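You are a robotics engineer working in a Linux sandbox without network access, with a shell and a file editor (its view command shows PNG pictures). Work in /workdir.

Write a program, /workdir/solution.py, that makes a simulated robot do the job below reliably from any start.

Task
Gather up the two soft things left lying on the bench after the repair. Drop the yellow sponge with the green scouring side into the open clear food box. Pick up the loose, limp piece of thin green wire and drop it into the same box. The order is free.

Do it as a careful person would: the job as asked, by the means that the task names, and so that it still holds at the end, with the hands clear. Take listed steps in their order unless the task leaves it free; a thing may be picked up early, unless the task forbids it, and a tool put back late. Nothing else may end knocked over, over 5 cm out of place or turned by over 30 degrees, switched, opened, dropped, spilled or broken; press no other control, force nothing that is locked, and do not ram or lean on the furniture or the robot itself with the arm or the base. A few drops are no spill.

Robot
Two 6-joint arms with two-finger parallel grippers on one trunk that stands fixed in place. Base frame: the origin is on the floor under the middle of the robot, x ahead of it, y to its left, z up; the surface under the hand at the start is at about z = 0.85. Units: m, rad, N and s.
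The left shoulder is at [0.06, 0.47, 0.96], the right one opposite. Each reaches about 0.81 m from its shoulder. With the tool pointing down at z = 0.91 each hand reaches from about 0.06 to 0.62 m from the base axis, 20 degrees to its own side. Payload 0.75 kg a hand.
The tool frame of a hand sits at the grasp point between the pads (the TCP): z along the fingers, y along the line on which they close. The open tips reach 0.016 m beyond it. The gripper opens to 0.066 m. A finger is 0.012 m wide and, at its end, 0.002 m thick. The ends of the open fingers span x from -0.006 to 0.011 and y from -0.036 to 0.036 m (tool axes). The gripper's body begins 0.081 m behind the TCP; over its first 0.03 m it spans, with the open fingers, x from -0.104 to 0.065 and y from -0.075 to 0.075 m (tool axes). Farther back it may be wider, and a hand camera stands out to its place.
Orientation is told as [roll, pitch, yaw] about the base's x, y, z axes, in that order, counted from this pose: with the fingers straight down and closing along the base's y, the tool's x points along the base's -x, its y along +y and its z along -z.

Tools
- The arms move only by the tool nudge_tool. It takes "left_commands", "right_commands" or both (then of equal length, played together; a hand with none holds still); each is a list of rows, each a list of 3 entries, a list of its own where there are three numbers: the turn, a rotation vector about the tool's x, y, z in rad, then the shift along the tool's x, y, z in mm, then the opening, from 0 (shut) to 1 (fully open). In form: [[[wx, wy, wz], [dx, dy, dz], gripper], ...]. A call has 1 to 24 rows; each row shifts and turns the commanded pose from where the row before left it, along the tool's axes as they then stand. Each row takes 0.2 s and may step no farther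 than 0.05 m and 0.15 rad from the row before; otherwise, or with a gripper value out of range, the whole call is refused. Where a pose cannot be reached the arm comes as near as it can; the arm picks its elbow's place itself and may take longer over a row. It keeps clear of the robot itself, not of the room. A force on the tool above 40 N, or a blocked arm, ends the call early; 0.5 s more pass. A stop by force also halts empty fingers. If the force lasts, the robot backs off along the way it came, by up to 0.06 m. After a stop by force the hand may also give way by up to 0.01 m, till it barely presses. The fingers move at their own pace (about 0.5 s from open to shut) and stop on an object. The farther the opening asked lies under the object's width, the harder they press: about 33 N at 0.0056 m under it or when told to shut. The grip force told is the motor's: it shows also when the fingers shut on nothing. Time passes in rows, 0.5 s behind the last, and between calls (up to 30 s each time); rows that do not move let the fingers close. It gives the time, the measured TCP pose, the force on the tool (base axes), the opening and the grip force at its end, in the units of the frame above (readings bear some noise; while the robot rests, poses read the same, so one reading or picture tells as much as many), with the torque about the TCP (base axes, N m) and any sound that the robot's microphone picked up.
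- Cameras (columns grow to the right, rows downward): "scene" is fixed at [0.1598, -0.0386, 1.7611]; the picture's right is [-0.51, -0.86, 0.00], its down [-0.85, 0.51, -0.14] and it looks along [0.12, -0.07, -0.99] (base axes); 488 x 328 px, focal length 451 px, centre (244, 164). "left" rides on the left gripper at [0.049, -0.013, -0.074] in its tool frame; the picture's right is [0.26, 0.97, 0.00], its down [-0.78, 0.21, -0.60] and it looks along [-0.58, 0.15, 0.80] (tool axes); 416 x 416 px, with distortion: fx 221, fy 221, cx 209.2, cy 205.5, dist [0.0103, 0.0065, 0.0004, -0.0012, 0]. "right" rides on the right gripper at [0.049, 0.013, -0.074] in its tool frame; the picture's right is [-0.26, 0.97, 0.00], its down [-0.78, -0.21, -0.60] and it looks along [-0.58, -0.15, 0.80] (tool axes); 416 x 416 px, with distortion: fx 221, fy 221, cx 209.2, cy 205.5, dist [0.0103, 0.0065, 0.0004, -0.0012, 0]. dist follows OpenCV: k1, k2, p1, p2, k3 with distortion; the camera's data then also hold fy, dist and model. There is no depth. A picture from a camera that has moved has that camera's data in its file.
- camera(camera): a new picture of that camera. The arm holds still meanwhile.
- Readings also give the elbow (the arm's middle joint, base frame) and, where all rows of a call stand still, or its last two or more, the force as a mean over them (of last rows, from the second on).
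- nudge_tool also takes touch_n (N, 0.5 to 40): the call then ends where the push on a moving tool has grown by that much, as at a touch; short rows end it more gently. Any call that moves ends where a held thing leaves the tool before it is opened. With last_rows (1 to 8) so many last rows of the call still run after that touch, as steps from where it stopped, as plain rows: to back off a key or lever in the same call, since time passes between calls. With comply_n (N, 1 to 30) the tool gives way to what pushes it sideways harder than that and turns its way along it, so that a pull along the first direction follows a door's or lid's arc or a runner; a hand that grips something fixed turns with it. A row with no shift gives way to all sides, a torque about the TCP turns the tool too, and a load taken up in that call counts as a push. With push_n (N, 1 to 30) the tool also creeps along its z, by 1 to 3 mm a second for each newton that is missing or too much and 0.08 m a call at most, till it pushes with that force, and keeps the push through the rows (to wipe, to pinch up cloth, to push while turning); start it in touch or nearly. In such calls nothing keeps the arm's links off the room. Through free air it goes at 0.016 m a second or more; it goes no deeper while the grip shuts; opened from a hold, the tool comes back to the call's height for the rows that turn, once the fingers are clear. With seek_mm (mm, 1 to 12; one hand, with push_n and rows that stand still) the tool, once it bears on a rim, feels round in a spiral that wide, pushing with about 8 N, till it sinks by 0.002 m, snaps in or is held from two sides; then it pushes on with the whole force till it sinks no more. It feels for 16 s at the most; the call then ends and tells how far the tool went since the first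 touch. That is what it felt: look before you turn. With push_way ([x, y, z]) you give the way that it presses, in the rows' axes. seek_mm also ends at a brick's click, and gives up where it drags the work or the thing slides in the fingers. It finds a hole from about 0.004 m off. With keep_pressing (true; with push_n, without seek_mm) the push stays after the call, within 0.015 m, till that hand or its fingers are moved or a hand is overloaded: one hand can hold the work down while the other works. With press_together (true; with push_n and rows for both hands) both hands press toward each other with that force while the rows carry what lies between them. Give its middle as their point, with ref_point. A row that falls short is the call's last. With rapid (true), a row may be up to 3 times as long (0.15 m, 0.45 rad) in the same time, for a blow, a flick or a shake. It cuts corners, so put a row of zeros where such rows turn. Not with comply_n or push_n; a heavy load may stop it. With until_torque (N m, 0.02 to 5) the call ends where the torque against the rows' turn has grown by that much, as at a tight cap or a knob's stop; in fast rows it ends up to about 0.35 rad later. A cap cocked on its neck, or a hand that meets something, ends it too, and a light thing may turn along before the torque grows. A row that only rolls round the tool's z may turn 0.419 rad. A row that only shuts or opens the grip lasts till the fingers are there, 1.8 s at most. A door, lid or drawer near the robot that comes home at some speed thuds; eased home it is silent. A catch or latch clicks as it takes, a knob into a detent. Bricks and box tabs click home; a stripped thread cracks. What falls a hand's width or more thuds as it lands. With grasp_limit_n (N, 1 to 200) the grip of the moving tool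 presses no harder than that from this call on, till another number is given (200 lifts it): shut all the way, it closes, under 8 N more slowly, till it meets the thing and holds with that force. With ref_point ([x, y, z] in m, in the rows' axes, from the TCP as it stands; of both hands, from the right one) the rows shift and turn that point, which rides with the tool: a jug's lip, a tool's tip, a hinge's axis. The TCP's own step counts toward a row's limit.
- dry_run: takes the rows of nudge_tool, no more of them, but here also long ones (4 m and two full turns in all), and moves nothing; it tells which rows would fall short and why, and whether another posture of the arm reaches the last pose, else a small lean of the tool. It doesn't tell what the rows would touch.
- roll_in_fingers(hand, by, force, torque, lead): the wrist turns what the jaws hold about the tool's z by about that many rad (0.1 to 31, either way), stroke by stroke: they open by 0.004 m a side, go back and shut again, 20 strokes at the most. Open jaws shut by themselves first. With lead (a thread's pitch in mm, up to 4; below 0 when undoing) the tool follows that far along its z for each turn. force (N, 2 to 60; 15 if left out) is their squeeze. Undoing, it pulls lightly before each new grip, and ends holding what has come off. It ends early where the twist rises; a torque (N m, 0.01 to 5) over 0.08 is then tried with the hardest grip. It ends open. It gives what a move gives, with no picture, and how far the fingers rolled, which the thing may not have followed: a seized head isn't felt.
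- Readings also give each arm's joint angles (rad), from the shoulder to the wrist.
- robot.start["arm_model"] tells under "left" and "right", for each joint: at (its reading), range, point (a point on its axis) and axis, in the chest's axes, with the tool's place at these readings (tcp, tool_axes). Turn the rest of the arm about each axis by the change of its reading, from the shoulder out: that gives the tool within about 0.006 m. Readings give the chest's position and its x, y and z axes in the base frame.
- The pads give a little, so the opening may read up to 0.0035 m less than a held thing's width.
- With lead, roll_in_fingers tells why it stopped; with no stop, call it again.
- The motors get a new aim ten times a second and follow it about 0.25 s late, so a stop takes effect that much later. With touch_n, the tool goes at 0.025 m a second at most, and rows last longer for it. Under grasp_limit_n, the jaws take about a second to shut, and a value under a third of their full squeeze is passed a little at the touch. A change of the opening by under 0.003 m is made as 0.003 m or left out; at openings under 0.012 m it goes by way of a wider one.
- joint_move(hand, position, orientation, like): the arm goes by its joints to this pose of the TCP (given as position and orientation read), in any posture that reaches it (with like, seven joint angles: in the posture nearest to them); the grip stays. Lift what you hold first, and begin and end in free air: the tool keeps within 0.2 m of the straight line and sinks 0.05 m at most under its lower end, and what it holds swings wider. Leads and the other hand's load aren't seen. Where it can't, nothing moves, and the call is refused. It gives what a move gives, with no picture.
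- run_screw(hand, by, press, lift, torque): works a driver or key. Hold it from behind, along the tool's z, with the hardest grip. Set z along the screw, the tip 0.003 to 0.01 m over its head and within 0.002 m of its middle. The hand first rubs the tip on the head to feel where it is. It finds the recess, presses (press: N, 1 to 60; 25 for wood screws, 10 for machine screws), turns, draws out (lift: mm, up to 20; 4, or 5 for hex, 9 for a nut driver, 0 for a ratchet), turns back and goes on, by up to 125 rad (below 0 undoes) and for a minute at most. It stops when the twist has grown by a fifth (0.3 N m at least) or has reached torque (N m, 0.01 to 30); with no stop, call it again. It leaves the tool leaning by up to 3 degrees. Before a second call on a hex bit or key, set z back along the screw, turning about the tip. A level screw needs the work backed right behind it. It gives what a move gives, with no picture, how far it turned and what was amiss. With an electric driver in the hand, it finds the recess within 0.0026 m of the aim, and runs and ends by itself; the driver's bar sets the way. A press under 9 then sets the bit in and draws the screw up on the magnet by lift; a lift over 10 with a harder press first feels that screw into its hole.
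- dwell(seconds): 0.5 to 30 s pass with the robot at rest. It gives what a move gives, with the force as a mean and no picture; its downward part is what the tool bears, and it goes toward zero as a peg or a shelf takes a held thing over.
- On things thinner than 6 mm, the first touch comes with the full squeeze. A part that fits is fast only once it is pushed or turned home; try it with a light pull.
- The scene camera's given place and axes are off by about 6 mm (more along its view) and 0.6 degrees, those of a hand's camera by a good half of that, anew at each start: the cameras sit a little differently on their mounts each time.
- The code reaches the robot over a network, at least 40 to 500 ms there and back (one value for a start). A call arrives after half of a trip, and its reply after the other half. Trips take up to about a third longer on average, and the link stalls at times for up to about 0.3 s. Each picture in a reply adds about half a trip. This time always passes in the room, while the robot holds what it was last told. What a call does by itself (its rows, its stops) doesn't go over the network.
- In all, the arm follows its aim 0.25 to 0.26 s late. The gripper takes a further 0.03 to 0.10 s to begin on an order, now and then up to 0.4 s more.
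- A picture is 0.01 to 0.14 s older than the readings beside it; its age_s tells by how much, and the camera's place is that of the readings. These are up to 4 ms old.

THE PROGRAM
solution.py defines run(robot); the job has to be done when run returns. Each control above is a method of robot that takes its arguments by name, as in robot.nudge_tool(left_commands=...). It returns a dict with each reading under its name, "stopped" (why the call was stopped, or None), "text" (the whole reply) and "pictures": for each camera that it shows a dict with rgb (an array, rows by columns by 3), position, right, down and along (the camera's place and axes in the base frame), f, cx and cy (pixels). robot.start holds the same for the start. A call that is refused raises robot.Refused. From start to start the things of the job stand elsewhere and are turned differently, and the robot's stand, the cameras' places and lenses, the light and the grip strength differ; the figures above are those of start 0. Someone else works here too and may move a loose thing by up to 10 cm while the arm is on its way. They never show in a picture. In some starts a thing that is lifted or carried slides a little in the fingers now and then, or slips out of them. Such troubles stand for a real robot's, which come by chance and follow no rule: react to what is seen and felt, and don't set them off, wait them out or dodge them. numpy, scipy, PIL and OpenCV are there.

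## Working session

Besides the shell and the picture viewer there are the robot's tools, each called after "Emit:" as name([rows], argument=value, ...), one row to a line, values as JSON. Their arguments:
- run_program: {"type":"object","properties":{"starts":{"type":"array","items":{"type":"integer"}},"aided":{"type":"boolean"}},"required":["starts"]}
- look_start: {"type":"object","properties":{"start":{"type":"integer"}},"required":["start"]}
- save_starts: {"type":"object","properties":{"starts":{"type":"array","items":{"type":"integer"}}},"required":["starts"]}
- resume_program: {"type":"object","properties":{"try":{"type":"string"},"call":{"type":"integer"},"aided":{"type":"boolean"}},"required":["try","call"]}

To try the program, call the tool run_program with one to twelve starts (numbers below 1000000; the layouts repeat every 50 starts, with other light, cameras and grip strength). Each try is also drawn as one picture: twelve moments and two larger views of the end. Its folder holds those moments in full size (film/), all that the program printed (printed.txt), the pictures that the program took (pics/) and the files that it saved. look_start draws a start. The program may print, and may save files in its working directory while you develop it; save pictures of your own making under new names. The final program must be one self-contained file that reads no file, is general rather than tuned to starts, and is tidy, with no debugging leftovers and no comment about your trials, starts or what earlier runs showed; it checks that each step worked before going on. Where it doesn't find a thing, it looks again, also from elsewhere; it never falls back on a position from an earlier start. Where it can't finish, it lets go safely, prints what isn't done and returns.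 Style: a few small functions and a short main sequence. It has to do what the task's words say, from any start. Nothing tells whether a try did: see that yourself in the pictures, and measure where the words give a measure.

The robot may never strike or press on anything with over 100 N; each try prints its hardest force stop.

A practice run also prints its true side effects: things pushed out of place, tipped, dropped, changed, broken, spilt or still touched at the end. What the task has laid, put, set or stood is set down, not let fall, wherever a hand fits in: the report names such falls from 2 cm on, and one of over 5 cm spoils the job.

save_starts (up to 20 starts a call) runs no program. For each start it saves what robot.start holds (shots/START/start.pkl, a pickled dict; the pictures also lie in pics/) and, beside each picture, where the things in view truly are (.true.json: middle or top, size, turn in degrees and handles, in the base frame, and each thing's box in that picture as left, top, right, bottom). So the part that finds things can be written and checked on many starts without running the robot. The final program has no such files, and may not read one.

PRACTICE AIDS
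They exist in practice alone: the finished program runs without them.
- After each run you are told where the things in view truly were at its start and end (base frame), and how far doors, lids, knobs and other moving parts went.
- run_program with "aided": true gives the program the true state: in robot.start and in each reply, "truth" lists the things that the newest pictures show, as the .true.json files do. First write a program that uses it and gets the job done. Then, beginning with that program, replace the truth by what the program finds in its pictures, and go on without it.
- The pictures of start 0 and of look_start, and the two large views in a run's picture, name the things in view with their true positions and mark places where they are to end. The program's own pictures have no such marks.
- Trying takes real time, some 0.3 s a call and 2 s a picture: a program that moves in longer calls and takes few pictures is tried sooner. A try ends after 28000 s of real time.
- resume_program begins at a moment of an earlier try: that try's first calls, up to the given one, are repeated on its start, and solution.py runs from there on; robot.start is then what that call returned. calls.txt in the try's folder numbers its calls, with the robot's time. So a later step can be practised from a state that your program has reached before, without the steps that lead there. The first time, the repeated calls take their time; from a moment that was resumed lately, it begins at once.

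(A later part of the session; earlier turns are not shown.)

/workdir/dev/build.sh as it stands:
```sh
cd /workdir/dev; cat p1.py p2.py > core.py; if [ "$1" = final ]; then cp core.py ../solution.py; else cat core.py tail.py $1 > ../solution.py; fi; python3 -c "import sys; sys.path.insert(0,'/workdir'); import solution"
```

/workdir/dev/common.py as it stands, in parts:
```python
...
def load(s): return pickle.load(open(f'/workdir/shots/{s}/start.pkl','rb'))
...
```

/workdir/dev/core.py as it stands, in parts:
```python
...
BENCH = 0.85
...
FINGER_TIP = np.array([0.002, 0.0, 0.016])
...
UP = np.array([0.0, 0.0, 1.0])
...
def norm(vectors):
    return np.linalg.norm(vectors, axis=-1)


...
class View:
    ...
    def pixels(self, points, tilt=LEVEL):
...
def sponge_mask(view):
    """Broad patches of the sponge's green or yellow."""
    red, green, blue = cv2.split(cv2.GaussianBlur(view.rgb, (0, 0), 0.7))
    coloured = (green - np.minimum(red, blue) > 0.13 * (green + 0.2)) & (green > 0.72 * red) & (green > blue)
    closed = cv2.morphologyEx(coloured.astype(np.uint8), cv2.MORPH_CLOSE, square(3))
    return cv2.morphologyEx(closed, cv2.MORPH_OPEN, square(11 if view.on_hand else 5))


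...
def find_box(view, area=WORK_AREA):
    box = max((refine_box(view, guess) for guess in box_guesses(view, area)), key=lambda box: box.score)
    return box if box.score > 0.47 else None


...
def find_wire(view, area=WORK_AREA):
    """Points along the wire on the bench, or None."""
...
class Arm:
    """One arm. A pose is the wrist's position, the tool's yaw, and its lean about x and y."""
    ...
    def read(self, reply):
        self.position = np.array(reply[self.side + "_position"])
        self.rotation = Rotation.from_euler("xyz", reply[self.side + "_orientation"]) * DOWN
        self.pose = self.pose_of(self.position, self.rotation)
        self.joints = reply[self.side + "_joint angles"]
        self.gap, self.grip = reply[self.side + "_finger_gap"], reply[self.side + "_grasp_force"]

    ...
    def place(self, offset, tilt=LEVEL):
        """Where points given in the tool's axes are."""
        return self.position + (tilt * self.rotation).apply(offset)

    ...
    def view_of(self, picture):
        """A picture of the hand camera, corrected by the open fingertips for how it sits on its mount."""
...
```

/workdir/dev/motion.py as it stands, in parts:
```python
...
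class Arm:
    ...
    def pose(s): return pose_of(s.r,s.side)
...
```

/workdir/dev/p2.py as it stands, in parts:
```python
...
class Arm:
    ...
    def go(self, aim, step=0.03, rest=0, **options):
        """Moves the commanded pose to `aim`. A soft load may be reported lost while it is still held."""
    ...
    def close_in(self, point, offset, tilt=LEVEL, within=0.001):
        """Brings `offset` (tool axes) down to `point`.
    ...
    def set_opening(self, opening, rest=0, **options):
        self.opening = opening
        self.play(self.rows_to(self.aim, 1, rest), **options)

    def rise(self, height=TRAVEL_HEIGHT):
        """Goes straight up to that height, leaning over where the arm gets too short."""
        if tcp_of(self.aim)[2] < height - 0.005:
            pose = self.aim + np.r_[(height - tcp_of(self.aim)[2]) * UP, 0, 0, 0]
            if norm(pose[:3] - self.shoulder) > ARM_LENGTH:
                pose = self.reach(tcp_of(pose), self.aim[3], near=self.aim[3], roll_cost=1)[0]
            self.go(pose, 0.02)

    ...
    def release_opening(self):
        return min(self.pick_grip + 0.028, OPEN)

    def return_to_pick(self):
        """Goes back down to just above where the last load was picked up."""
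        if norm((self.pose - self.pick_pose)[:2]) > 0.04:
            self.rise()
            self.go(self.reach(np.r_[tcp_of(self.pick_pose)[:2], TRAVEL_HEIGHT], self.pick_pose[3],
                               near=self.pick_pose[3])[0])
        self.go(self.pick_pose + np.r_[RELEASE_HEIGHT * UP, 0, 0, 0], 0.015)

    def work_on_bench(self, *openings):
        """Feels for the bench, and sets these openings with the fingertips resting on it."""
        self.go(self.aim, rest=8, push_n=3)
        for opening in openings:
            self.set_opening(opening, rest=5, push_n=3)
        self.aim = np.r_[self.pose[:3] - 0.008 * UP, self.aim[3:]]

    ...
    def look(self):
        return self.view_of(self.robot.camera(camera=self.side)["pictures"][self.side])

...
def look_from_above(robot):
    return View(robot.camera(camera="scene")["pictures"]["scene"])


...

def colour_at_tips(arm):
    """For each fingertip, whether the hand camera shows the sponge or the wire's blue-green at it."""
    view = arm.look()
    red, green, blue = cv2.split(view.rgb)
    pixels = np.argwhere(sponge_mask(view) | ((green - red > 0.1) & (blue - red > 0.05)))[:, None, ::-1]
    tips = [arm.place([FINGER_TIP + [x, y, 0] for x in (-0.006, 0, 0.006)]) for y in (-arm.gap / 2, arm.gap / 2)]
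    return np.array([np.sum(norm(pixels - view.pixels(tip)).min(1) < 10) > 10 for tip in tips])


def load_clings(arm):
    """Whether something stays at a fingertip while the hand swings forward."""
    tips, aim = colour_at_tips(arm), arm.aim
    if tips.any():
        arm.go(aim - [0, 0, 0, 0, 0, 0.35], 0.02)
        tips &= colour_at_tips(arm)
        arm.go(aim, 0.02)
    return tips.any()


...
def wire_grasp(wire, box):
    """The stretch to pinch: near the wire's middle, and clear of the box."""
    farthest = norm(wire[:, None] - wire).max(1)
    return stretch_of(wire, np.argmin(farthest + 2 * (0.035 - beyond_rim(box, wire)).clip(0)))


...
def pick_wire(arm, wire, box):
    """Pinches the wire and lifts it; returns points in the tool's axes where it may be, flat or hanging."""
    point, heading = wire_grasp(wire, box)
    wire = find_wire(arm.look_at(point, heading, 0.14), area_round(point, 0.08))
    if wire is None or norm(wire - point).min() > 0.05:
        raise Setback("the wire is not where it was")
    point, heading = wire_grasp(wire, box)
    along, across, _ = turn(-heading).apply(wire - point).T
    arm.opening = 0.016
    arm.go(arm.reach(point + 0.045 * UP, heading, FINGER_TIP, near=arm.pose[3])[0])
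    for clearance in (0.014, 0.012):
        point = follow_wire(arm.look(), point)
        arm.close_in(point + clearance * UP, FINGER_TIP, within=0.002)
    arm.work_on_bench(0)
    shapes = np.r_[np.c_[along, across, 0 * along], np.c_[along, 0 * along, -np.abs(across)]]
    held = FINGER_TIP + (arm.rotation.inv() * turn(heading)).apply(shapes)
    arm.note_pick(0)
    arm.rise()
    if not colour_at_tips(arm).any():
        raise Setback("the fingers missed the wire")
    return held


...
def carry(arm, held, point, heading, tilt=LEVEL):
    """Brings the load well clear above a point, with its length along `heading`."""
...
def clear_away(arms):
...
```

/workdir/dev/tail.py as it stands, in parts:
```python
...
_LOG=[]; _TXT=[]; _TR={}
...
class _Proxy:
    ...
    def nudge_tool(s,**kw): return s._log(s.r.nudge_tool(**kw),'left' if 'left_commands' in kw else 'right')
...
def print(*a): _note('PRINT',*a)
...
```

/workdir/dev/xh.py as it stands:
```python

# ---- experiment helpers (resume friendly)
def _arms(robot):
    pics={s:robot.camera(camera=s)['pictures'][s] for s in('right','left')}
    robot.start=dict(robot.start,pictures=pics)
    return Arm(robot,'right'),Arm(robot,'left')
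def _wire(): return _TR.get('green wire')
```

View /workdir/view/a.png

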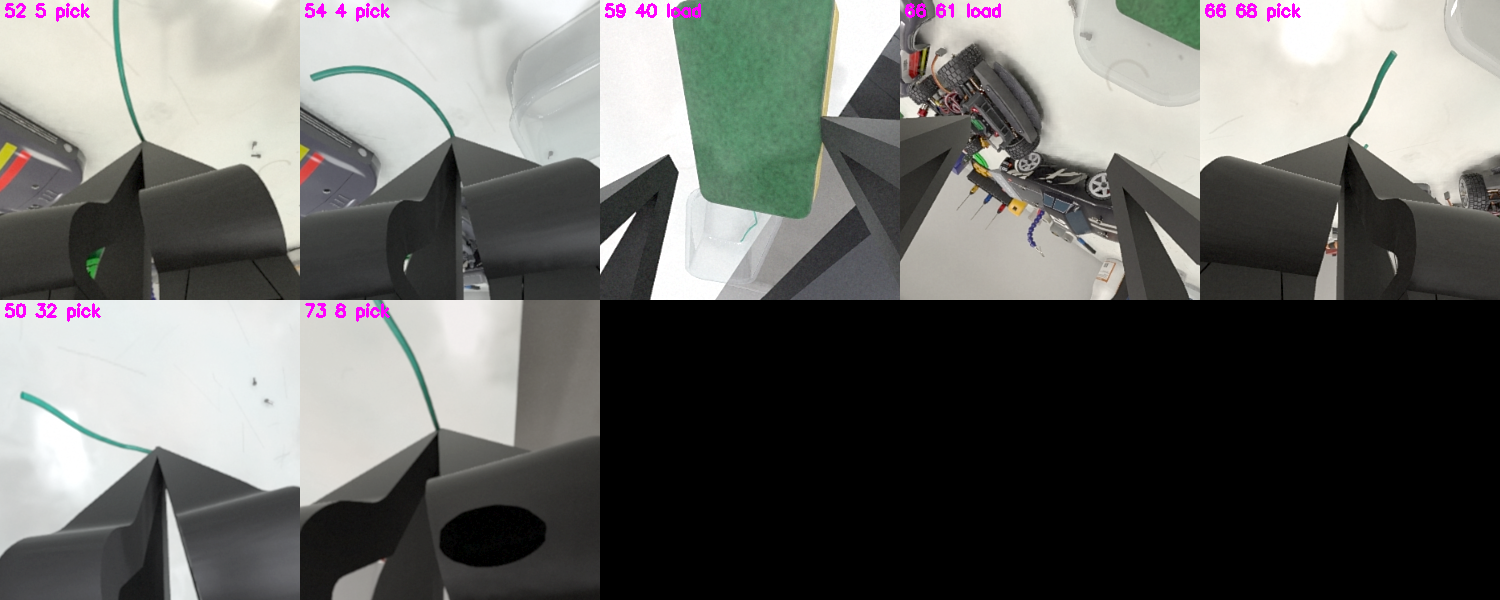

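```bash
cd /workdir/dev; cat > ct2.py <<'E'
import sys; from common import *
sys.path.insert(0,'/workdir/dev'); import core as S
class R: pass
res=[]
for d in sorted(glob.glob('/workdir/runs/03[2-5]_*/log.pkl')):
    log=pickle.load(open(d,'rb')); arms={}
    for i,e in enumerate(log):
        c=e['cam']
        if c=='scene': continue
        r=R(); r.start=dict(e['read'],pictures={c:e['pic']})
        if c+'_position' not in e['read']: continue
        if c not in arms: arms[c]=S.Arm(r,c)
        a=arms[c]; a.read(e['read']); v=a.view_of(e['pic'])
        if e['who'].startswith('colour_at_tips') and e['truth'] is not None:
            T={t['name']:t for t in e['truth']}
            up=[n for n in('green wire','sponge') if n in T and T[n]['centre'][2]>0.915]
            red,green,blue=cv2.split(v.rgb)
            tips=[v.pixels(a.place([S.FINGER_TIP+[x,y,0] for x in(-.006,0,.006)])) for y in(-a.gap/2,a.gap/2)]
            o=[]
            for m in((green-red>0.1)&(blue-red>0.05),(green-red>0.03+0.2*green)&(blue-red>0.015+0.1*green)):
                px=np.argwhere(m|(S.sponge_mask(v)>0))[:,None,::-1]
                dd=[np.sort(S.norm(px-t).min(1)) for t in tips]
                o.append(min(x[10] if len(x)>10 else 999 for x in dd))
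            res.append((d[14:-8],i,e['who'][15:19],up,o))
pickle.dump(res,open('ct2.pkl','wb'))
for who in('pick','load'):
  for up in(['green wire'],['sponge'],[]):
    for k in(0,1):
        x=np.sort([r[4][k] for r in res if r[2]==who and r[3]==up]).round()
        if len(x): print(who,up,k,len(x),x[-12:] if up else x[:12])
E
python3 ct2.py
```

```text
pick ['green wire'] 0 108 [ 6.  6.  6.  7.  9. 10. 10. 10. 11. 11. 12. 22.]
pick ['green wire'] 1 108 [ 5.  5.  5.  6.  6.  7.  7.  9. 10. 10. 11. 13.]
pick [] 0 4 [ 83.  86.  94. 101.]
pick [] 1 4 [ 83.  87.  94. 102.]
load ['green wire'] 0 62 [3. 3. 4. 4. 4. 4. 5. 5. 5. 5. 6. 7.]
load ['green wire'] 1 62 [3. 3. 3. 4. 4. 4. 5. 5. 5. 5. 5. 5.]
load ['sponge'] 0 123 [1. 1. 1. 1. 1. 1. 1. 1. 2. 2. 6. 6.]
load ['sponge'] 1 123 [1. 1. 1. 1. 1. 1. 1. 1. 2. 2. 6. 6.]
load [] 0 97 [ 1.  3.  5.  5.  7.  8. 11. 12. 14. 15. 15. 16.]
load [] 1 97 [ 1.  3.  6.  6.  7. 10. 11. 14. 17. 17. 17. 18.]
```

```bash
cd /workdir/dev; python3 - <<'E'
s=open('p2.py').read()
old=s[s.index('def colour_at_tips('):s.index('def load_clings(')]
new='''def colour_at_tips(arm, within=14):
    """For each fingertip, whether the sponge or the wire's blue-green shows within so many pixels of it."""
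    view = arm.look()
    red, green, blue = cv2.split(view.rgb)
    wire = (green - red > 0.03 + 0.2 * green) & (blue - red > 0.015 + 0.1 * green)
    pixels = np.argwhere(sponge_mask(view) | wire)[:, None, ::-1]
    tips = [arm.place([FINGER_TIP + [x, y, 0] for x in (-0.006, 0, 0.006)]) for y in (-arm.gap / 2, arm.gap / 2)]
    return np.array([np.sum(norm(pixels - view.pixels(tip)).min(1) < within) > 10 for tip in tips])


'''
s=s.replace(old,new).replace("if not colour_at_tips(arm).any():","if not colour_at_tips(arm, 30).any():")
open('p2.py','w').write(s)
E
cat > x5.py <<'E'
VARIANTS={'N':{},'C':dict(grasp_limit_n=200),'G':dict(grasp_limit_n=10)}
ORDER='N'*20
_LIM=[{}]
def _wob(self,*openings):
    self.go(self.aim, rest=8, push_n=3)
    for opening in openings:
        self.set_opening(opening, rest=5, push_n=3, **_LIM[0])
    _G.append(f"{self.gap*1000:.1f}/{self.grip:.0f}")
    self.aim = np.r_[self.pose[:3] - 0.008 * UP, self.aim[3:]]
_G=[]
Arm.work_on_bench=_wob
def _run(robot):
    arms=[Arm(robot,'right'),Arm(robot,'left')]; clear_away(arms); arm=arms[0]
    scene=look_from_above(robot); box,wire=find_box(scene),find_wire(scene); out=[]
    home,heading=wire_grasp(wire,box); errs=0
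    try:
      for k,v in enumerate(ORDER):
        _LIM[0]=VARIANTS[v]; _G[:]=[]; i=robot.n
        try:
            if k: wire=np.r_[_wire()[0][:2],BENCH]+np.outer(np.linspace(-.004,.004,5),[np.cos(arm.pose[3]),np.sin(arm.pose[3]),0])
            held=pick_wire(arm,wire,box); lean=np.round(np.degrees(arm.pick_pose[4:])).astype(int)
            _G.append(f"{arm.gap*1000:.1f}/{arm.grip:.0f}")
            carry(arm, held, home+[-0.12,0.08,0.06], 2.0)
            carry(arm, held, home+[0,0,0.03], heading)
            arm.close_in(home+0.025*UP, FINGER_TIP, within=0.006)
            _G.append(f"{arm.gap*1000:.1f}/{arm.grip:.0f}"); before=np.array(_wire()[0])
            arm.set_opening(arm.release_opening(), rest=2)
            arm.rise(); stuck=0; throw=1000*norm((_wire()[0]-before)[:2])
            while _wire()[0][2]>0.885 and stuck<10:
                stuck+=1
                arm.return_to_pick(); arm.work_on_bench(0,0.028); arm.rise()
            out.append(f"{v} {i} {lean} {f'STUCK{stuck} ' if stuck else ''}{'>'.join(_G[:3])} throw {throw:.0f}")
            if stuck==10: break
        except Setback as e:
            out.append(f"{v} {i} {'MISS' if 'missed' in str(e) else 'ERR'} {'>'.join(_G)} "+str(e)[:90]); arm.set_opening(0.028); arm.rise(); errs+=1
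            if errs>6: break
    finally:
      open('res.txt','w').write('\n'.join(out)+'\n'); _LOG[:]=_LOG[:200]
E
sh build.sh "xh.py x5.py"
```

```text
(no output)
```

Emit:
run_program(starts=[66,59,50], aided=true)

```text
start 66: the program ran to its end; ended at 631 s after 422 calls; force stops 0; side effects: none; picture: runs/036_start66/film.png
truly, at the start (base frame, m): sponge middle [0.562, -0.335, 0.866]; food box middle [0.518, 0.024, 0.88], turned -172.0 degrees; green wire middle [0.563, -0.218, 0.851]
truly, at the end (base frame, m): sponge middle [0.562, -0.335, 0.866]; food box middle [0.518, 0.024, 0.88], turned -172.0 degrees; green wire middle [0.566, -0.199, 0.855]; front left wheel middle [0.737, -0.152, 0.88], turned to -0.0 degrees (shut 0.0, open 360.0); suspension arm middle [0.764, -0.129, 0.874], turned to -0.0 degrees (shut 0.0, open 7.0); suspension arm middle [0.805, -0.079, 0.874], turned to -0.0 degrees (shut 0.0, open 7.0); rally car chassis middle [0.853, -0.16, 0.911], turned -39.0 degrees; steering knuckle middle [0.818, -0.053, 0.881], turned to 0.0 degrees (shut 0.0, open 16.0); front right wheel middle [0.823, -0.048, 0.88], turned to 0.0 degrees (shut 0.0, open 360.0); rally car shell middle [0.802, -0.343, 0.89], turned -27.0 degrees; motor fan middle [0.878, -0.21, 0.895], turned to -0.0 degrees (shut 0.0, open 360.0); battery pack middle [0.873, -0.135, 0.871], turned 141.0 degrees; rear left wheel middle [0.876, -0.266, 0.88], turned to -0.0 degrees (shut 0.0, open 360.0); suspension arm middle [0.902, -0.242, 0.872], turned to -0.0 degrees (shut 0.0, open 7.0); battery strap middle [0.909, -0.114, 0.881], turned to -0.0 degrees (shut 180.0, open 0.0); battery lead middle [0.916, -0.131, 0.882], turned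 to -0.0 degrees (shut 0.0, open 30.0)
truly, parts that move: front left wheel turns from 0 (shut) to 360 (open) degrees: -0 at the start, -0 to -0 on the way, -0 at the end; servo lead turns from 0 (shut) to 50 (open) degrees: -0 at the start, -0 to -0 on the way, -0 at the end; suspension arm turns from 0 (shut) to 7 (open) degrees: -0 at the start, -0 to -0 on the way, -0 at the end; suspension arm turns from 0 (shut) to 7 (open) degrees: -0 at the start, -0 to -0 on the way, -0 at the end; steering knuckle turns from 0 (shut) to 16 (open) degrees: 0 at the start, 0 to 0 on the way, 0 at the end; front right wheel turns from 0 (shut) to 360 (open) degrees: 0 at the start, 0 to 0 on the way, 0 at the end; motor fan turns from 0 (shut) to 360 (open) degrees: -0 at the start, -0 to -0 on the way, -0 at the end; rear left wheel turns from 0 (shut) to 360 (open) degrees: -0 at the start, -0 to -0 on the way, -0 at the end

start 59: the program ran to its end; ended at 572 s after 390 calls; force stops 1, the hardest at 74 N; side effects: none; picture: runs/036_start59/film.png
truly, at the start (base frame, m): sponge middle [0.421, -0.337, 0.866]; food box middle [0.381, 0.115, 0.88], turned -81.0 degrees; green wire middle [0.563, -0.118, 0.851]
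truly, at the end (base frame, m): sponge middle [0.421, -0.337, 0.866]; food box middle [0.381, 0.115, 0.88], turned -81.0 degrees; green wire middle [0.562, -0.107, 0.854]; front left wheel middle [0.737, -0.052, 0.88], turned to -0.0 degrees (shut 0.0, open 360.0); servo lead middle [0.771, -0.113, 0.861], turned to -0.0 degrees (shut 0.0, open 50.0); rally car chassis middle [0.853, -0.06, 0.911], turned -39.0 degrees; rally car shell middle [0.802, -0.243, 0.89], turned -27.0 degrees; front right wheel middle [0.823, 0.052, 0.88], turned to 0.0 degrees (shut 0.0, open 360.0); rear left wheel middle [0.876, -0.166, 0.88], turned to -0.0 degrees (shut 0.0, open 360.0); pickup wheel middle [0.889, 0.08, 0.878], turned to -0.0 degrees (shut 0.0, open 360.0); pickup wheel middle [0.793, 0.206, 0.878], turned to -0.0 degrees (shut 0.0, open 360.0); pickup shell middle [0.901, 0.159, 0.906], turned -53.0 degrees; model pickup middle [0.886, 0.178, 0.892], turned -53.0 degrees
truly, parts that move: front left wheel turns from 0 (shut) to 360 (open) degrees: -0 at the start, -0 to -0 on the way, -0 at the end; servo lead turns from 0 (shut) to 50 (open) degrees: -0 at the start, -0 to -0 on the way, -0 at the end; suspension arm turns from 0 (shut) to 7 (open) degrees: -0 at the start, -0 to -0 on the way, -0 at the end; motor fan turns from 0 (shut) to 360 (open) degrees: -0 at the start, -0 to -0 on the way, -0 at the end; rear left wheel turns from 0 (shut) to 360 (open) degrees: -0 at the start, -0 to -0 on the way, -0 at the end; front right wheel turns from 0 (shut) to 360 (open) degrees: 0 at the start, 0 to 0 on the way, 0 at the end; throttle slider slides from 0 (shut) to 40 (open) mm: -0 at the start, -0 to -0 on the way, -0 at the end; suspension arm turns from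 0 (shut) to 7 (open) degrees: -0 at the start, -0 to -0 on the way, -0 at the end

start 50: the program ran to its end; ended at 666 s after 420 calls; force stops 0; side effects: none; picture: runs/036_start50/film.png
truly, at the start (base frame, m): sponge middle [0.412, -0.216, 0.866]; food box middle [0.344, -0.074, 0.88], turned -15.0 degrees; green wire middle [0.513, -0.168, 0.851]; front left wheel middle [0.687, -0.102, 0.88], turned to -0.0 degrees (shut 0.0, open 360.0)
truly, at the end (base frame, m): sponge middle [0.412, -0.216, 0.866]; food box middle [0.344, -0.074, 0.88], turned -15.0 degrees; green wire middle [0.528, -0.147, 0.853]; M3 by 10 screw middle [0.563, 0.015, 0.852], turned 40.0 degrees; front left wheel middle [0.687, -0.102, 0.88], turned to -0.0 degrees (shut 0.0, open 360.0); suspension arm middle [0.714, -0.078, 0.874], turned to -0.0 degrees (shut 0.0, open 7.0); suspension arm middle [0.755, -0.029, 0.874], turned to -0.0 degrees (shut 0.0, open 7.0); rally car chassis middle [0.803, -0.11, 0.911], turned -39.0 degrees; steering knuckle middle [0.768, -0.003, 0.881], turned to 0.0 degrees (shut 0.0, open 16.0); front right wheel middle [0.773, 0.002, 0.88], turned to 0.0 degrees (shut 0.0, open 360.0); rally car shell middle [0.752, -0.293, 0.89], turned -27.0 degrees; rear left wheel middle [0.826, -0.216, 0.88], turned to -0.0 degrees (shut 0.0, open 360.0); battery strap middle [0.859, -0.064, 0.881], turned to -0.0 degrees (shut 180.0, open 0.0); battery lead middle [0.866, -0.081, 0.882], turned to -0.0 degrees (shut 0.0, open 30.0); pickup wheel middle [0.839, 0.03, 0.878], turned to -0.0 degrees (shut 0.0, open 360.0); pickup wheel middle [0.743, 0.156, 0.878], turned to -0.0 degrees (shut 0.0, open 360.0)
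truly, parts that move: front left wheel turns from 0 (shut) to 360 (open) degrees: -0 at the start, -0 to -0 on the way, -0 at the end; transmitter power switch slides from 0 (shut) to 12 (open) mm: 0 at the start, 0 to 0 on the way, 0 at the end; servo lead turns from 0 (shut) to 50 (open) degrees: -0 at the start, -0 to -0 on the way, -0 at the end; suspension arm turns from 0 (shut) to 7 (open) degrees: -0 at the start, -0 to -0 on the way, -0 at the end; servo lead turns from 0 (shut) to 50 (open) degrees: 0 at the start, 0 to 0 on the way, 0 at the end; suspension arm turns from 0 (shut) to 7 (open) degrees: -0 at the start, -0 to -0 on the way, -0 at the end; steering knuckle turns from 0 (shut) to 16 (open) degrees: 0 at the start, 0 to 0 on the way, 0 at the end; front right wheel turns from 0 (shut) to 360 (open) degrees: 0 at the start, 0 to 0 on the way, 0 at the end
```

```bash
cd /workdir/runs; for d in 036*; do echo $d; cat $d/res.txt | cut -c1-100; done
```

```text
036_start50
N 5 [0 0] 0.0/28>0.0/28>0.0/28 throw 18
N 24 [-1 -1] 0.0/28>0.0/29>0.0/29 throw 1
N 42 [1 0] 0.0/30>0.0/30>0.0/30 throw 15
N 61 [ 2 -4] 0.0/29>0.0/27>0.0/27 throw 42
N 80 [0 0] STUCK1 0.0/26>0.0/26>0.0/26 throw 19
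N 105 [0 0] 0.0/28>0.0/27>0.0/27 throw 4
N 124 [-1 -1] 0.0/28>0.0/28>0.0/26 throw 8
N 143 [2 0] 0.0/30>0.0/30>0.0/28 throw 15
N 163 [ 1 -1] 0.0/26>0.0/26>0.0/27 throw 14
N 183 [ 0 -1] STUCK1 0.0/27>0.0/26>0.0/25 throw 16
N 208 [ 1 -1] 0.0/27>0.0/26>0.0/27 throw 4
N 227 [1 0] STUCK1 0.0/29>0.0/28>0.0/28 throw 7
N 253 [1 0] 0.0/30>0.0/29>0.0/27 throw 23
N 274 [ 1 -1] 0.0/27>0.0/26>0.0/26 throw 4
N 293 [-1  0] 0.0/30>0.0/29>0.0/26 throw 8
N 313 [0 0] 0.0/30>0.0/28>0.0/28 throw 12
N 332 [-1  0] 0.0/28>0.0/26>0.0/26 throw 4
N 352 [0 0] 0.0/27>0.0/26>0.0/26 throw 23
N 372 [-1  0] 0.0/29>0.0/27>0.0/26 throw 7
N 391 [-1 -2] STUCK2 0.0/30>0.0/28>0.0/26 throw 13
036_start59
N 5 [ 11 -14] 0.0/21>0.0/21>0.0/21 throw 11
N 25 ERR 0.0/22>0.0/22 stopped in row 8 (right hand): the force on the tool passed its limit at 74 N
N 40 [  5 -11] 0.0/21>0.0/21>0.0/20 throw 4
N 60 [ 19 -13] 0.0/20>0.0/20>0.0/19 throw 0
N 79 [0 0] 0.0/25>0.0/25>0.0/23 throw 4
N 98 [  5 -17] 0.0/22>0.0/21>0.0/21 throw 53
N 117 [13 -7] 0.0/22>0.0/22>0.0/21 throw 1
N 136 [ 13 -14] 0.0/25>0.0/24>0.0/24 throw 7
N 155 [ 14 -12] STUCK1 0.0/19>0.0/19>0.0/19 throw 2
N 180 [ 21 -10] 0.0/22>0.0/21>0.0/22 throw 1
N 199 [  5 -16] 0.0/20>0.0/20>0.0/20 throw 0
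N 218 [0 0] 0.0/23>0.0/24>0.0/23 throw 6
N 238 [ 15 -15] 0.0/22>0.0/23>0.0/22 throw 8
N 257 [  0 -18] 0.7/27>0.4/27>0.0/21 throw 4
N 276 [ 12 -15] 0.0/26>0.0/26>0.0/26 throw 26
N 295 [ 23 -12] 0.0/21>0.0/22>0.0/22 throw 0
N 314 [15 -2] 0.4/27>0.0/27>0.0/27 throw 1
N 333 [ 14 -14] 0.0/25>0.0/27>0.0/24 throw 8
N 351 [ 10 -16] 0.0/27>0.0/26>0.0/23 throw 4
N 371 [  3 -19] 0.0/22>0.0/22>0.0/21 throw 6
036_start66
N 5 [ 1 -3] 0.6/32>0.6/32>0.6/33 throw 1
N 25 [ 2 -6] 0.0/24>0.0/23>0.0/24 throw 7
N 46 [ 2 -4] STUCK2 0.4/32>0.0/28>0.0/27 throw 8
N 75 [-3 -5] 0.0/23>0.0/23>0.0/23 throw 17
N 95 [ 6 -2] 0.0/30>0.0/29>0.0/29 throw 1
N 114 [ 2 -7] 0.0/28>0.0/28>0.0/28 throw 5
N 134 [ 1 -5] 0.0/29>0.0/29>0.0/29 throw 32
N 156 [ 3 -4] 0.0/27>0.0/28>0.0/29 throw 13
N 175 [-1 -7] 0.0/30>0.0/30>0.0/31 throw 7
N 195 [ 3 -6] 0.0/26>0.0/26>0.0/26 throw 2
N 216 [ 3 -5] 0.0/28>0.0/27>0.0/27 throw 7
N 235 [ 5 -5] 0.0/29>0.0/28>0.0/27 throw 11
N 256 [ 1 -4] 0.0/27>0.0/26>0.0/27 throw 4
N 277 [ 3 -5] 0.0/29>0.0/28>0.0/27 throw 11
N 297 [ 3 -5] 0.0/26>0.0/27>0.0/26 throw 1
N 320 [ 3 -3] 0.0/27>0.0/27>0.0/26 throw 6
N 340 [ 2 -4] 0.0/27>0.0/26>0.0/27 throw 4
N 361 [ 2 -5] 0.0/28>0.0/27>0.0/27 throw 13
N 381 [ 6 -3] 0.0/28>0.0/28>0.0/27 throw 11
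N 401 [-2 -5] 0.0/26>0.0/26>0.0/26 throw 6
```

```bash
cd /workdir/runs; grep -B8 -A6 "passed its limit" 036_start59/notes.txt | cut -c1-135; grep -B6 -A3 "passed its limit" 035_start59/notes.txt | cut -c1-135; cat 036_start59/printed.txt | head; sed -n 36,42p 036_start59/calls.txt | cut -c1-300
```

```text
34 t48.3 r pick_wire [ 562.9 -123.4  869.4] [-13  -4 121] Fz 10.9 gap 0.0174 3.2  
35 t50.5 r set_opening<pick_wire [ 565.5 -121.5  867.7] [-14  -4 120] Fz 7.9 gap 0.0 22.1  
      TRUE green wire (0.566, -0.125, 0.852) 0.854
36 t52.9 r rise<pick_wire [ 566.4 -121.6  966.9] [-20   0 119] Fz -8.9 gap 0.0 21.7  
      TRUE green wire (0.57, -0.125, 0.945) 0.952
37 PIC 8 right colour_at_tips<pick_wire
      TRUE green wire (0.568, -0.126, 0.947) 0.955
     colour_at_tips [ True  True]
38 t55.5 r carry [467.8 -35.4 987.1] [-15 -11 124] Fz 7.3 gap 0.0 19.5 stopped in row 8 (right hand): the force on the tool passed its 
      TRUE green wire (0.476, -0.039, 0.962) 0.997
39 t56.5 r set_opening [468.2 -37.1 986.3] [-15 -11 123] Fz -8.3 gap 0.0281 0.0  ['stops so far: 1, the hardest at 74 N']
      TRUE green wire (0.474, -0.043, 0.852) 0.854
40 t57.7 r rise [470.3 -37.3 979.3] [-16  -5 121] Fz -2.8 gap 0.0281 0.0  ['stops so far: 1, the hardest at 74 N']
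41 t58.9 r look_at<pick_wire [473.9 -83.5 972.6] [ -8  -2 118] Fz 1.2 gap 0.0659 0.0  ['stops so far: 1, the hardest at 74 N']
42 PIC 9 right look_at<pick_wire
246 t307.8 r close_in<pick_wire [ 565.5 -110.   890.7] [  0 -18  37] Fz 5.1 gap 0.0155 0.0  
247 t308.6 r close_in<pick_wire [ 561.7 -111.   882.3] [  0 -17  36] Fz 5.9 gap 0.0155 0.0  
248 t309.4 r close_in<pick_wire [ 561.8 -110.8  881.7] [  0 -17  36] Fz 6.7 gap 0.0155 0.0  
249 PIC 51 right pick_wire
     follow_wire [ 563.8 -109.9  850. ]
250 t310.3 r close_in<pick_wire [ 561.8 -111.9  877.9] [  0 -17  36] Fz 5.5 gap 0.0155 0.0  
251 t313.0 r pick_wire [ 563.8 -110.6  869.6] [  0 -17  36] Fz -2.0 gap 0.0155 0.0 stopped in row 9 (right hand): the force on the tool
252 t314.0 r set_opening [ 561.3 -107.7  869.6] [  0 -17  37] Fz 4.7 gap 0.0274 0.1  ['stops so far: 1, the hardest at 40 N']
253 t316.3 r rise [ 561.  -112.9  973.8] [  0 -23  35] Fz -9.5 gap 0.0278 0.1  ['stops so far: 1, the hardest at 40 N']
254 t317.5 r look_at<pick_wire [ 512.2 -135.3  970. ] [ 0 -8 33] Fz 3.8 gap 0.0659 0.0  ['stops so far: 1, the hardest at 40 N']
--
464 t591.4 r return_to_pick [ 596.2 -135.9  990.8] [  0 -29  28] Fz -5.8 gap 0.0281 0.0  ['stops so far: 1, the hardest at 40 N']
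      TRUE green wire (0.593, -0.128, 0.958) 0.974
465 t593.8 r return_to_pick [ 599.5 -133.3  888.7] [  0 -22  30] Fz 0.8 gap 0.0281 0.2  ['stops so far: 1, the hardest at 40 N']
      TRUE green wire (0.592, -0.115, 0.862) 0.872
466 t596.2 r  [ 607.4 -128.3  870.3] [  0 -22  30] Fz 4.7 gap 0.0281 0.0  ['stops so far: 1, the hardest at 40 N']
      TRUE green wire (0.596, -0.109, 0.857) 0.876
467 t597.9 r set_opening [ 609.8 -124.7  870.1] [  0 -23  30] Fz 6.8 gap 0.0 21.7 stopped in row 1 (right hand): the force on the tool 
      TRUE green wire (0.603, -0.115, 0.855) 0.867
468 t599.9 r set_opening [ 613.7 -122.3  870.2] [  0 -23  30] Fz 3.6 gap 0.0281 0.1  ['stops so far: 2, the hardest at 40 N']
      TRUE green wire (0.603, -0.115, 0.854) 0.861
36 52.9 s nudge_tool
37 53.0 s camera
38 55.5 s nudge_tool
39 56.5 s nudge_tool
40 57.7 s nudge_tool
41 58.9 s nudge_tool
42 59.0 s camera
```

```bash
cd /workdir/dev; cat > x6.py <<'E'
class _Stop(Exception): pass
def _wob(self,*o): raise _Stop
Arm.work_on_bench=_wob
def _run(robot):
    arms=[Arm(robot,'right'),Arm(robot,'left')]; clear_away(arms); arm=arms[0]; r=robot.r; Z=[0,0,0]; out=[]; t=[0]
    def f(x):
        s=f"{x['right_finger_gap']*1000:.1f}/{x['right_grasp_force']:.0f}({x['time_s']-t[0]:.1f})"; t[0]=x['time_s']; return s
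    def row(o,n=1,**k): return f(r.nudge_tool(right_commands=[[Z,Z,o/66]]*n,**k))
    for k in ({},{},dict(grasp_limit_n=200),dict(grasp_limit_n=200),{}):
        row(66); out.append(f'air {k} '+row(0,**k))
    row(66)
    scene=look_from_above(robot); box,wire=find_box(scene),find_wire(scene)
    try: pick_wire(arm,wire,box)
    except _Stop: pass
    arm.go(arm.aim,rest=8,push_n=3); out.append(f'z {arm.position[2]:.4f}')
    arm.go(np.r_[arm.pose[:3]-0.006*UP,arm.aim[3:]]) if False else None
    def test(name,*steps):
        row(14,2,grasp_limit_n=200); s=[name]
        for o,k in steps: s+=[f'[{o} {k.get("grasp_limit_n","")}{"p" if "push_n" in k else ""}]',row(o,**k),row(o,3),row(o,5)]
        out.append(' '.join(s))
    L=lambda n:dict(grasp_limit_n=n)
    for rep in range(2):
        for n in (2,4,7,8,10): test('a',(0,{}),(0,L(n)))
        for n in (1,2,4,7,8,9): test('b',(0,L(n)))
        for o in (1.35,1.35,1.6,1.8): test('c',(o,{}))
    open('res.txt','w').write('\n'.join(out)+'\n')
E
sh build.sh "xh.py x6.py"
```

```text
(no output)
```

Emit:
run_program(starts=[50,59], aided=true)

```text
start 50: the program ran to its end; ended at 253 s after 176 calls; force stops 0; side effects: green wire is still touched; picture: runs/037_start50/film.png
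truly, at the start (base frame, m): sponge middle [0.412, -0.216, 0.866]; food box middle [0.344, -0.074, 0.88], turned -15.0 degrees; green wire middle [0.513, -0.168, 0.851]; front left wheel middle [0.687, -0.102, 0.88], turned to -0.0 degrees (shut 0.0, open 360.0)
truly, at the end (base frame, m): sponge middle [0.412, -0.216, 0.866]; food box middle [0.344, -0.074, 0.88], turned -15.0 degrees; green wire middle [0.514, -0.17, 0.856]; front left wheel middle [0.687, -0.102, 0.88], turned to -0.0 degrees (shut 0.0, open 360.0); servo lead middle [0.721, -0.163, 0.861], turned to -0.0 degrees (shut 0.0, open 50.0); suspension arm middle [0.714, -0.078, 0.874], turned to -0.0 degrees (shut 0.0, open 7.0); suspension arm middle [0.755, -0.029, 0.874], turned to -0.0 degrees (shut 0.0, open 7.0); rally car chassis middle [0.803, -0.11, 0.911], turned -39.0 degrees; rally car shell middle [0.752, -0.293, 0.89], turned -27.0 degrees; steering knuckle middle [0.768, -0.003, 0.881], turned to 0.0 degrees (shut 0.0, open 16.0); front right wheel middle [0.773, 0.002, 0.88], turned to 0.0 degrees (shut 0.0, open 360.0); rear left wheel middle [0.826, -0.216, 0.88], turned to -0.0 degrees (shut 0.0, open 360.0); battery strap middle [0.859, -0.064, 0.881], turned to -0.0 degrees (shut 180.0, open 0.0); battery lead middle [0.866, -0.081, 0.882], turned to -0.0 degrees (shut 0.0, open 30.0); pickup wheel middle [0.839, 0.03, 0.878], turned to -0.0 degrees (shut 0.0, open 360.0); suspension arm middle [0.893, -0.142, 0.872], turned to -0.0 degrees (shut 0.0, open 7.0)
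truly, parts that move: front left wheel turns from 0 (shut) to 360 (open) degrees: -0 at the start, -0 to -0 on the way, -0 at the end; transmitter power switch slides from 0 (shut) to 12 (open) mm: 0 at the start, 0 to 0 on the way, 0 at the end; servo lead turns from 0 (shut) to 50 (open) degrees: -0 at the start, -0 to -0 on the way, -0 at the end; suspension arm turns from 0 (shut) to 7 (open) degrees: -0 at the start, -0 to -0 on the way, -0 at the end; servo lead turns from 0 (shut) to 50 (open) degrees: 0 at the start, 0 to 0 on the way, 0 at the end; suspension arm turns from 0 (shut) to 7 (open) degrees: -0 at the start, -0 to -0 on the way, -0 at the end; steering knuckle turns from 0 (shut) to 16 (open) degrees: 0 at the start, 0 to 0 on the way, 0 at the end; front right wheel turns from 0 (shut) to 360 (open) degrees: 0 at the start, 0 to 0 on the way, 0 at the end

start 59: the program ran to its end; ended at 227 s after 176 calls; force stops 0; side effects: none; picture: runs/037_start59/film.png
truly, at the start (base frame, m): sponge middle [0.421, -0.337, 0.866]; food box middle [0.381, 0.115, 0.88], turned -81.0 degrees; green wire middle [0.563, -0.118, 0.851]
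truly, at the end (base frame, m): sponge middle [0.421, -0.337, 0.866]; food box middle [0.381, 0.115, 0.88], turned -81.0 degrees; green wire middle [0.561, -0.109, 0.851]; front left wheel middle [0.737, -0.052, 0.88], turned to -0.0 degrees (shut 0.0, open 360.0); rally car chassis middle [0.853, -0.06, 0.911], turned -39.0 degrees; rally car shell middle [0.802, -0.243, 0.89], turned -27.0 degrees; pickup wheel middle [0.793, 0.206, 0.878], turned to -0.0 degrees (shut 0.0, open 360.0); model pickup middle [0.886, 0.178, 0.892], turned -53.0 degrees; pickup shell middle [0.901, 0.159, 0.906], turned -53.0 degrees
truly, parts that move: front left wheel turns from 0 (shut) to 360 (open) degrees: -0 at the start, -0 to -0 on the way, -0 at the end; servo lead turns from 0 (shut) to 50 (open) degrees: -0 at the start, -0 to -0 on the way, -0 at the end; suspension arm turns from 0 (shut) to 7 (open) degrees: -0 at the start, -0 to -0 on the way, -0 at the end; motor fan turns from 0 (shut) to 360 (open) degrees: -0 at the start, -0 to -0 on the way, -0 at the end; rear left wheel turns from 0 (shut) to 360 (open) degrees: -0 at the start, -0 to -0 on the way, -0 at the end; front right wheel turns from 0 (shut) to 360 (open) degrees: 0 at the start, 0 to 0 on the way, 0 at the end; throttle slider slides from 0 (shut) to 40 (open) mm: -0 at the start, -0 to -0 on the way, -0 at the end; suspension arm turns from 0 (shut) to 7 (open) degrees: -0 at the start, -0 to -0 on the way, -0 at the end
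```

```bash
cd /workdir/runs; for d in 037*; do echo $d; cat $d/res.txt | cut -c1-130; done
```

```text
037_start50
air {} 0.0/24(1.4)
air {} 0.0/26(1.3)
air {'grasp_limit_n': 200} 0.0/26(1.4)
air {'grasp_limit_n': 200} 0.0/24(1.3)
air {} 0.0/25(1.3)
z 0.8655
a [0 ] 0.0/28(1.2) 0.0/29(1.5) 0.0/29(1.7) [0 2] 0.0/28(0.9) 0.0/29(1.4) 0.0/29(1.7)
a [0 ] 0.0/28(1.1) 0.0/29(1.3) 0.0/29(1.9) [0 4] 0.0/28(0.9) 0.0/28(1.4) 0.0/29(1.7)
a [0 ] 0.0/29(1.1) 0.0/29(1.4) 0.0/29(1.7) [0 7] 0.0/28(0.9) 0.0/29(1.3) 0.0/29(1.8)
a [0 ] 0.0/29(1.2) 0.0/29(1.3) 0.0/29(1.7) [0 8] 0.0/29(0.9) 0.0/29(1.4) 0.0/30(1.7)
a [0 ] 0.0/29(1.2) 0.0/29(1.3) 0.0/29(1.7) [0 10] 0.0/28(1.0) 0.0/29(1.3) 0.0/29(1.7)
b [0 1] 4.6/0(5.8) 4.6/1(1.3) 4.6/0(1.7)
b [0 2] 0.3/16(1.3) 0.3/17(1.4) 0.3/17(1.7)
b [0 4] 1.4/4(1.8) 1.4/5(1.3) 1.4/5(1.7)
b [0 7] 1.4/5(1.3) 1.4/5(1.3) 1.4/5(1.8)
b [0 8] 0.0/29(1.3) 0.0/30(1.3) 0.0/29(1.8)
b [0 9] 0.3/14(1.5) 0.3/14(1.4) 0.3/14(1.7)
c [1.35 ] 1.7/3(1.2) 1.7/3(1.3) 1.7/3(1.7)
c [1.35 ] 1.7/2(1.2) 1.7/3(1.3) 1.7/3(1.7)
c [1.6 ] 1.7/3(1.2) 1.7/3(1.3) 1.7/3(1.7)
c [1.8 ] 1.7/3(1.2) 1.7/2(1.3) 1.7/2(1.7)
a [0 ] 0.0/29(1.1) 0.0/29(1.3) 0.0/29(1.8) [0 2] 0.0/29(0.9) 0.0/29(1.3) 0.0/29(1.8)
a [0 ] 0.0/29(0.9) 0.0/29(1.4) 0.0/29(1.7) [0 4] 0.0/28(0.9) 0.0/29(1.4) 0.0/28(1.7)
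a [0 ] 0.0/29(1.1) 0.0/29(1.4) 0.0/28(1.7) [0 7] 0.0/29(1.1) 0.0/28(1.3) 0.0/28(1.8)
a [0 ] 0.0/29(1.1) 0.0/29(1.3) 0.0/29(1.8) [0 8] 0.0/29(0.9) 0.0/29(1.3) 0.0/29(1.7)
a [0 ] 0.0/29(0.9) 0.0/29(1.3) 0.0/28(1.8) [0 10] 0.0/28(0.9) 0.0/29(1.3) 0.0/29(1.7)
b [0 1] 6.7/1(5.7) 6.7/1(1.3) 6.7/0(1.8)
b [0 2] 0.3/16(1.4) 0.3/16(1.3) 0.3/16(1.7)
b [0 4] 0.3/17(1.6) 0.3/17(1.3) 0.3/17(1.7)
b [0 7] 0.9/11(1.3) 0.9/10(1.3) 0.9/11(1.7)
b [0 8] 0.6/12(1.3) 0.6/13(1.3) 0.6/12(1.8)
b [0 9] 0.9/11(1.3) 0.9/11(1.4) 0.9/11(1.7)
c [1.35 ] 1.4/3(2.0) 1.4/3(1.3) 1.4/3(1.7)
c [1.35 ] 1.7/3(1.1) 1.7/3(1.4) 1.7/2(1.7)
c [1.6 ] 1.7/3(1.2) 1.7/3(1.3) 1.7/2(1.7)
c [1.8 ] 2.6/0(1.1) 2.6/0(1.4) 2.6/0(1.7)
037_start59
air {} 0.0/22(1.2)
air {} 0.0/21(1.2)
air {'grasp_limit_n': 200} 0.0/21(1.2)
air {'grasp_limit_n': 200} 0.0/20(1.2)
air {} 0.0/21(1.2)
z 0.8694
a [0 ] 0.0/22(1.0) 0.0/22(1.3) 0.0/22(1.6) [0 2] 0.0/22(0.8) 0.0/22(1.2) 0.0/22(1.6)
a [0 ] 0.0/22(1.0) 0.0/22(1.2) 0.0/21(1.6) [0 4] 0.0/21(0.8) 0.0/22(1.2) 0.0/22(1.6)
a [0 ] 0.0/21(0.8) 0.0/22(1.2) 0.0/22(1.6) [0 7] 0.0/22(0.8) 0.0/22(1.2) 0.0/20(1.6)
a [0 ] 0.0/21(1.0) 0.0/22(1.2) 0.0/22(1.6) [0 8] 0.0/21(0.7) 0.0/22(1.2) 0.0/21(1.6)
a [0 ] 0.0/21(1.0) 0.0/21(1.2) 0.0/21(1.6) [0 10] 0.0/21(0.8) 0.0/21(1.2) 0.0/22(1.6)
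b [0 1] 0.0/4(1.2) 0.0/4(1.2) 0.0/4(1.6)
b [0 2] 0.0/16(1.4) 0.0/16(1.3) 0.0/15(1.6)
b [0 4] 0.0/14(1.4) 0.0/16(1.2) 0.0/16(1.6)
b [0 7] 0.0/5(1.4) 0.0/5(1.2) 0.0/5(1.6)
b [0 8] 0.0/6(1.3) 0.0/5(1.2) 0.0/5(1.6)
b [0 9] 0.0/4(1.2) 0.0/4(1.2) 0.0/4(1.6)
c [1.35 ] 1.9/0(1.0) 1.9/0(1.2) 1.9/0(1.6)
c [1.35 ] 1.9/0(1.0) 1.9/0(1.2) 1.9/0(1.6)
c [1.6 ] 1.9/0(1.0) 1.9/0(1.2) 1.9/0(1.6)
c [1.8 ] 1.9/0(1.0) 1.9/0(1.2) 1.9/0(1.6)
a [0 ] 0.0/21(1.0) 0.0/21(1.1) 0.0/21(1.6) [0 2] 0.0/21(0.8) 0.0/21(1.2) 0.0/22(1.6)
a [0 ] 0.0/21(0.8) 0.0/21(1.2) 0.0/21(1.8) [0 4] 0.0/21(0.8) 0.0/21(1.2) 0.0/21(1.6)
a [0 ] 0.0/21(1.0) 0.0/21(1.2) 0.0/22(1.5) [0 7] 0.0/21(0.8) 0.0/21(1.2) 0.0/21(1.6)
a [0 ] 0.0/22(1.0) 0.0/22(1.2) 0.0/21(1.6) [0 8] 0.0/21(0.8) 0.0/21(1.2) 0.0/21(1.6)
a [0 ] 0.0/21(1.0) 0.0/22(1.2) 0.0/21(1.6) [0 10] 0.0/21(0.8) 0.0/21(1.1) 0.0/21(1.6)
b [0 1] 0.0/5(1.4) 0.0/5(1.2) 0.0/5(1.6)
b [0 2] 0.0/15(1.4) 0.0/16(1.2) 0.0/16(1.6)
b [0 4] 0.0/16(1.4) 0.0/16(1.2) 0.0/16(1.6)
b [0 7] 0.0/3(1.2) 0.0/3(1.2) 0.0/2(1.6)
b [0 8] 0.0/6(1.4) 0.0/4(1.1) 0.0/6(1.6)
b [0 9] 0.0/2(1.4) 0.0/2(1.2) 0.0/2(1.6)
c [1.35 ] 1.9/0(0.8) 1.9/0(1.2) 1.9/0(1.6)
c [1.35 ] 1.9/0(1.0) 1.9/0(1.2) 1.9/0(1.6)
c [1.6 ] 1.9/0(0.8) 1.9/0(1.4) 1.9/0(1.6)
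c [1.8 ] 1.9/0(1.0) 1.9/0(1.2) 1.9/0(1.6)
```

```bash
cd /workdir/runs; sed -n '/^VARIANTS/,$p' 018_start0/solution.py | cut -c1-200; echo ------; tail -n 32 013_start1/solution.py | cut -c1-200
```

```text
VARIANTS={'A':(0.02,[0.0015]),'B':(0.014,[0.0046,0.0014])}
ORDER='AB'*10
def _run(robot):
    arms=[Arm(robot,'right'),Arm(robot,'left')]; clear_away(arms)
    scene=look_from_above(robot); box,wire=find_box(scene),find_wire(scene); out=[]
    home=wire_grasp(wire,box); arm=min(arms,key=lambda a:a.distance(home[0]))
    f=lambda:f"{arm.gap*1000:.1f}/{arm.grip:.1f}"
    arm.look_at(*home,0.14)
    for k,v in enumerate(ORDER):
        land,steps=VARIANTS[v]; g=''
        try:
            wire=see_wire(arm.look()); point,heading=wire_grasp(wire,box); arm.opening=land
            arm.go(arm.reach(point+0.045*UP,heading,FINGER_TIP,near=arm.pose[3])[0])
            for c in (0.012,0.012):
                wire=see_wire(arm.look(),point); point,_=stretch_of(wire,np.argmin(norm(wire-point)))
                arm.close_in(point+c*UP,FINGER_TIP,within=0.0015)
            arm.go(arm.aim,rest=8,push_n=3); i=len(_LOG); arm.look()
            for s in steps: arm.set_opening(s,rest=5,push_n=3)
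            g=f(); arm.look(); lean=np.degrees(arm.pose[4:]).round().astype(int)
            arm.aim=np.r_[arm.pose[:3]-0.008*UP,arm.aim[3:]]; low=arm.pose
            arm.rise(); arm.look(); g+='>'+f(); held=_wire()[0][2]>0.9
            arm.go(arm.reach(home[0]+0.035*UP,home[1],FINGER_TIP,near=arm.pose[3])[0]); arm.set_opening(0.03,rest=2); arm.rise(BENCH+0.11); arm.look()
            stuck=_wire()[0][2]>0.875
            out.append(f"{v} {i} {'' if held else 'MISS '}{'STUCK ' if stuck else ''}{g} {lean}")
            if stuck: break
        except Setback as e: out.append(f'{v} ERR {g} '+str(e)[:90]); arm.opening=0.03; arm.rise(BENCH+0.11)
    open('res.txt','w').write('\n'.join(out)+'\n')
------
    except Exception: _note(_tb.format_exc()); _print(_tb.format_exc()[-600:])
    _pk.dump(_LOG,open('log.pkl','wb')); open('notes.txt','w').write('\n'.join(_TXT)+'\n')

def _tw(robot,arm):
    r=robot.camera(camera='right'); return [(np.array(x['centre']),x['top_z']) for x in r['truth'] if x['name']=='green wire'] or [(np.zeros(3),0)]
def _run(robot):
    arms=[Arm(robot,'left'),Arm(robot,'right')]; arm=arms[1]
    for a in arms: a.park()
    scene=look_from_above(robot); rough,wire=find_box(scene),find_wire(scene)
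    box=rough._replace(top=np.r_[rough.top[:2],0.91]); out=[]; home=wire_grasp(arm,wire); wire0=wire
    f=lambda:f"{arm.gap*1000:.1f}/{arm.grip:.1f}"
    for k in range(12):
        try:
            arm.opening=OPEN
            arm.go(arm.reach(*wire_grasp(arm,wire0),(-0.035,0,0.14))[0])
            wire=see_wire(arm,box); point,heading=wire_grasp(arm,wire); arm.opening=0.02
            arm.go(arm.reach(point+0.045*UP,heading,FINGER_TIP,box.tilt,True,3)[0])
            for c in (0.014,):
                point,_=wire_grasp(arm,see_wire(arm,box,point),point); arm.close_in(point+c*UP,FINGER_TIP,box.tilt,0.002)
            arm.go(arm.aim,rest=8,push_n=3)
            arm.opening=0.00135
            arm.go(arm.aim,rest=5,push_n=3); g=f(); lean=np.degrees(norm(arm.pose[4:]))
            arm.aim=np.r_[arm.aim[:2],arm.pose[2]-0.01,arm.aim[3:]]
            arm.rise(); arm.go(arm.aim+[-.08,-.05,0,0.6,0,0],0.02); arm.go(arm.aim+[.08,.05,0,-0.6,0,0],0.02); g+='>'+f()
            held=_tw(robot,arm)[0][0][2]>0.9
            arm.go(arm.reach(home[0]+0.03*UP,home[1],FINGER_TIP,box.tilt,True,3)[0]); arm.set_opening(0.03); arm.rise()
            stuck=_tw(robot,arm)[0][0][2]>0.9
            out.append(f"{'' if held else 'MISS '}{'STUCK ' if stuck else ''}{g} {lean:.0f}d")
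            if stuck: break
        except Setback as e: out.append(str(e)[23:90]); arm.opening=0.03; arm.rise()
    open('res.txt','w').write(' | '.join(out)+'\n')
    arm.park(); look_from_above(robot)
```

```bash
cd /workdir/dev; python3 - <<'E'
s=open('x5.py').read()
head='''VARIANTS={'P':(0.0014,{}),'Q':(0,dict(grasp_limit_n=7))}
ORDER='PQPQP'*4
_LIM=[{}]
def _wob(self,*openings):
    self.go(self.aim, rest=8, push_n=3, grasp_limit_n=200)
    if len(openings)==1:
        self.set_opening(0.005, rest=5, push_n=3); _G.append(f"{self.gap*1000:.1f}/{self.grip:.0f}")
        self.set_opening(_LIM[0][0], **_LIM[0][1])
    else:
      for opening in openings:
        self.set_opening(opening, rest=5, push_n=3)
    _G.append(f"{self.gap*1000:.1f}/{self.grip:.1f}")
    self.aim = np.r_[self.pose[:3] - 0.008 * UP, self.aim[3:]]
Arm.holds=lambda s:s.opening<0.01
def colour_at_tips(arm,w=0): return np.array([_wire()[0][2]>0.89])
'''
s=head+s[s.index('_G=[]'):].replace("_G[:3]","_G[:4]").replace("{arm.grip:.0f}","{arm.grip:.1f}").replace("arm.rise(); stuck=0","arm.rise(); stuck=0; _G[-1]+=' LOST'*int(before[2]<0.858)")
open('x7.py','w').write(s)
E
sh build.sh "xh.py x7.py"
```

```text
(no output)
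```

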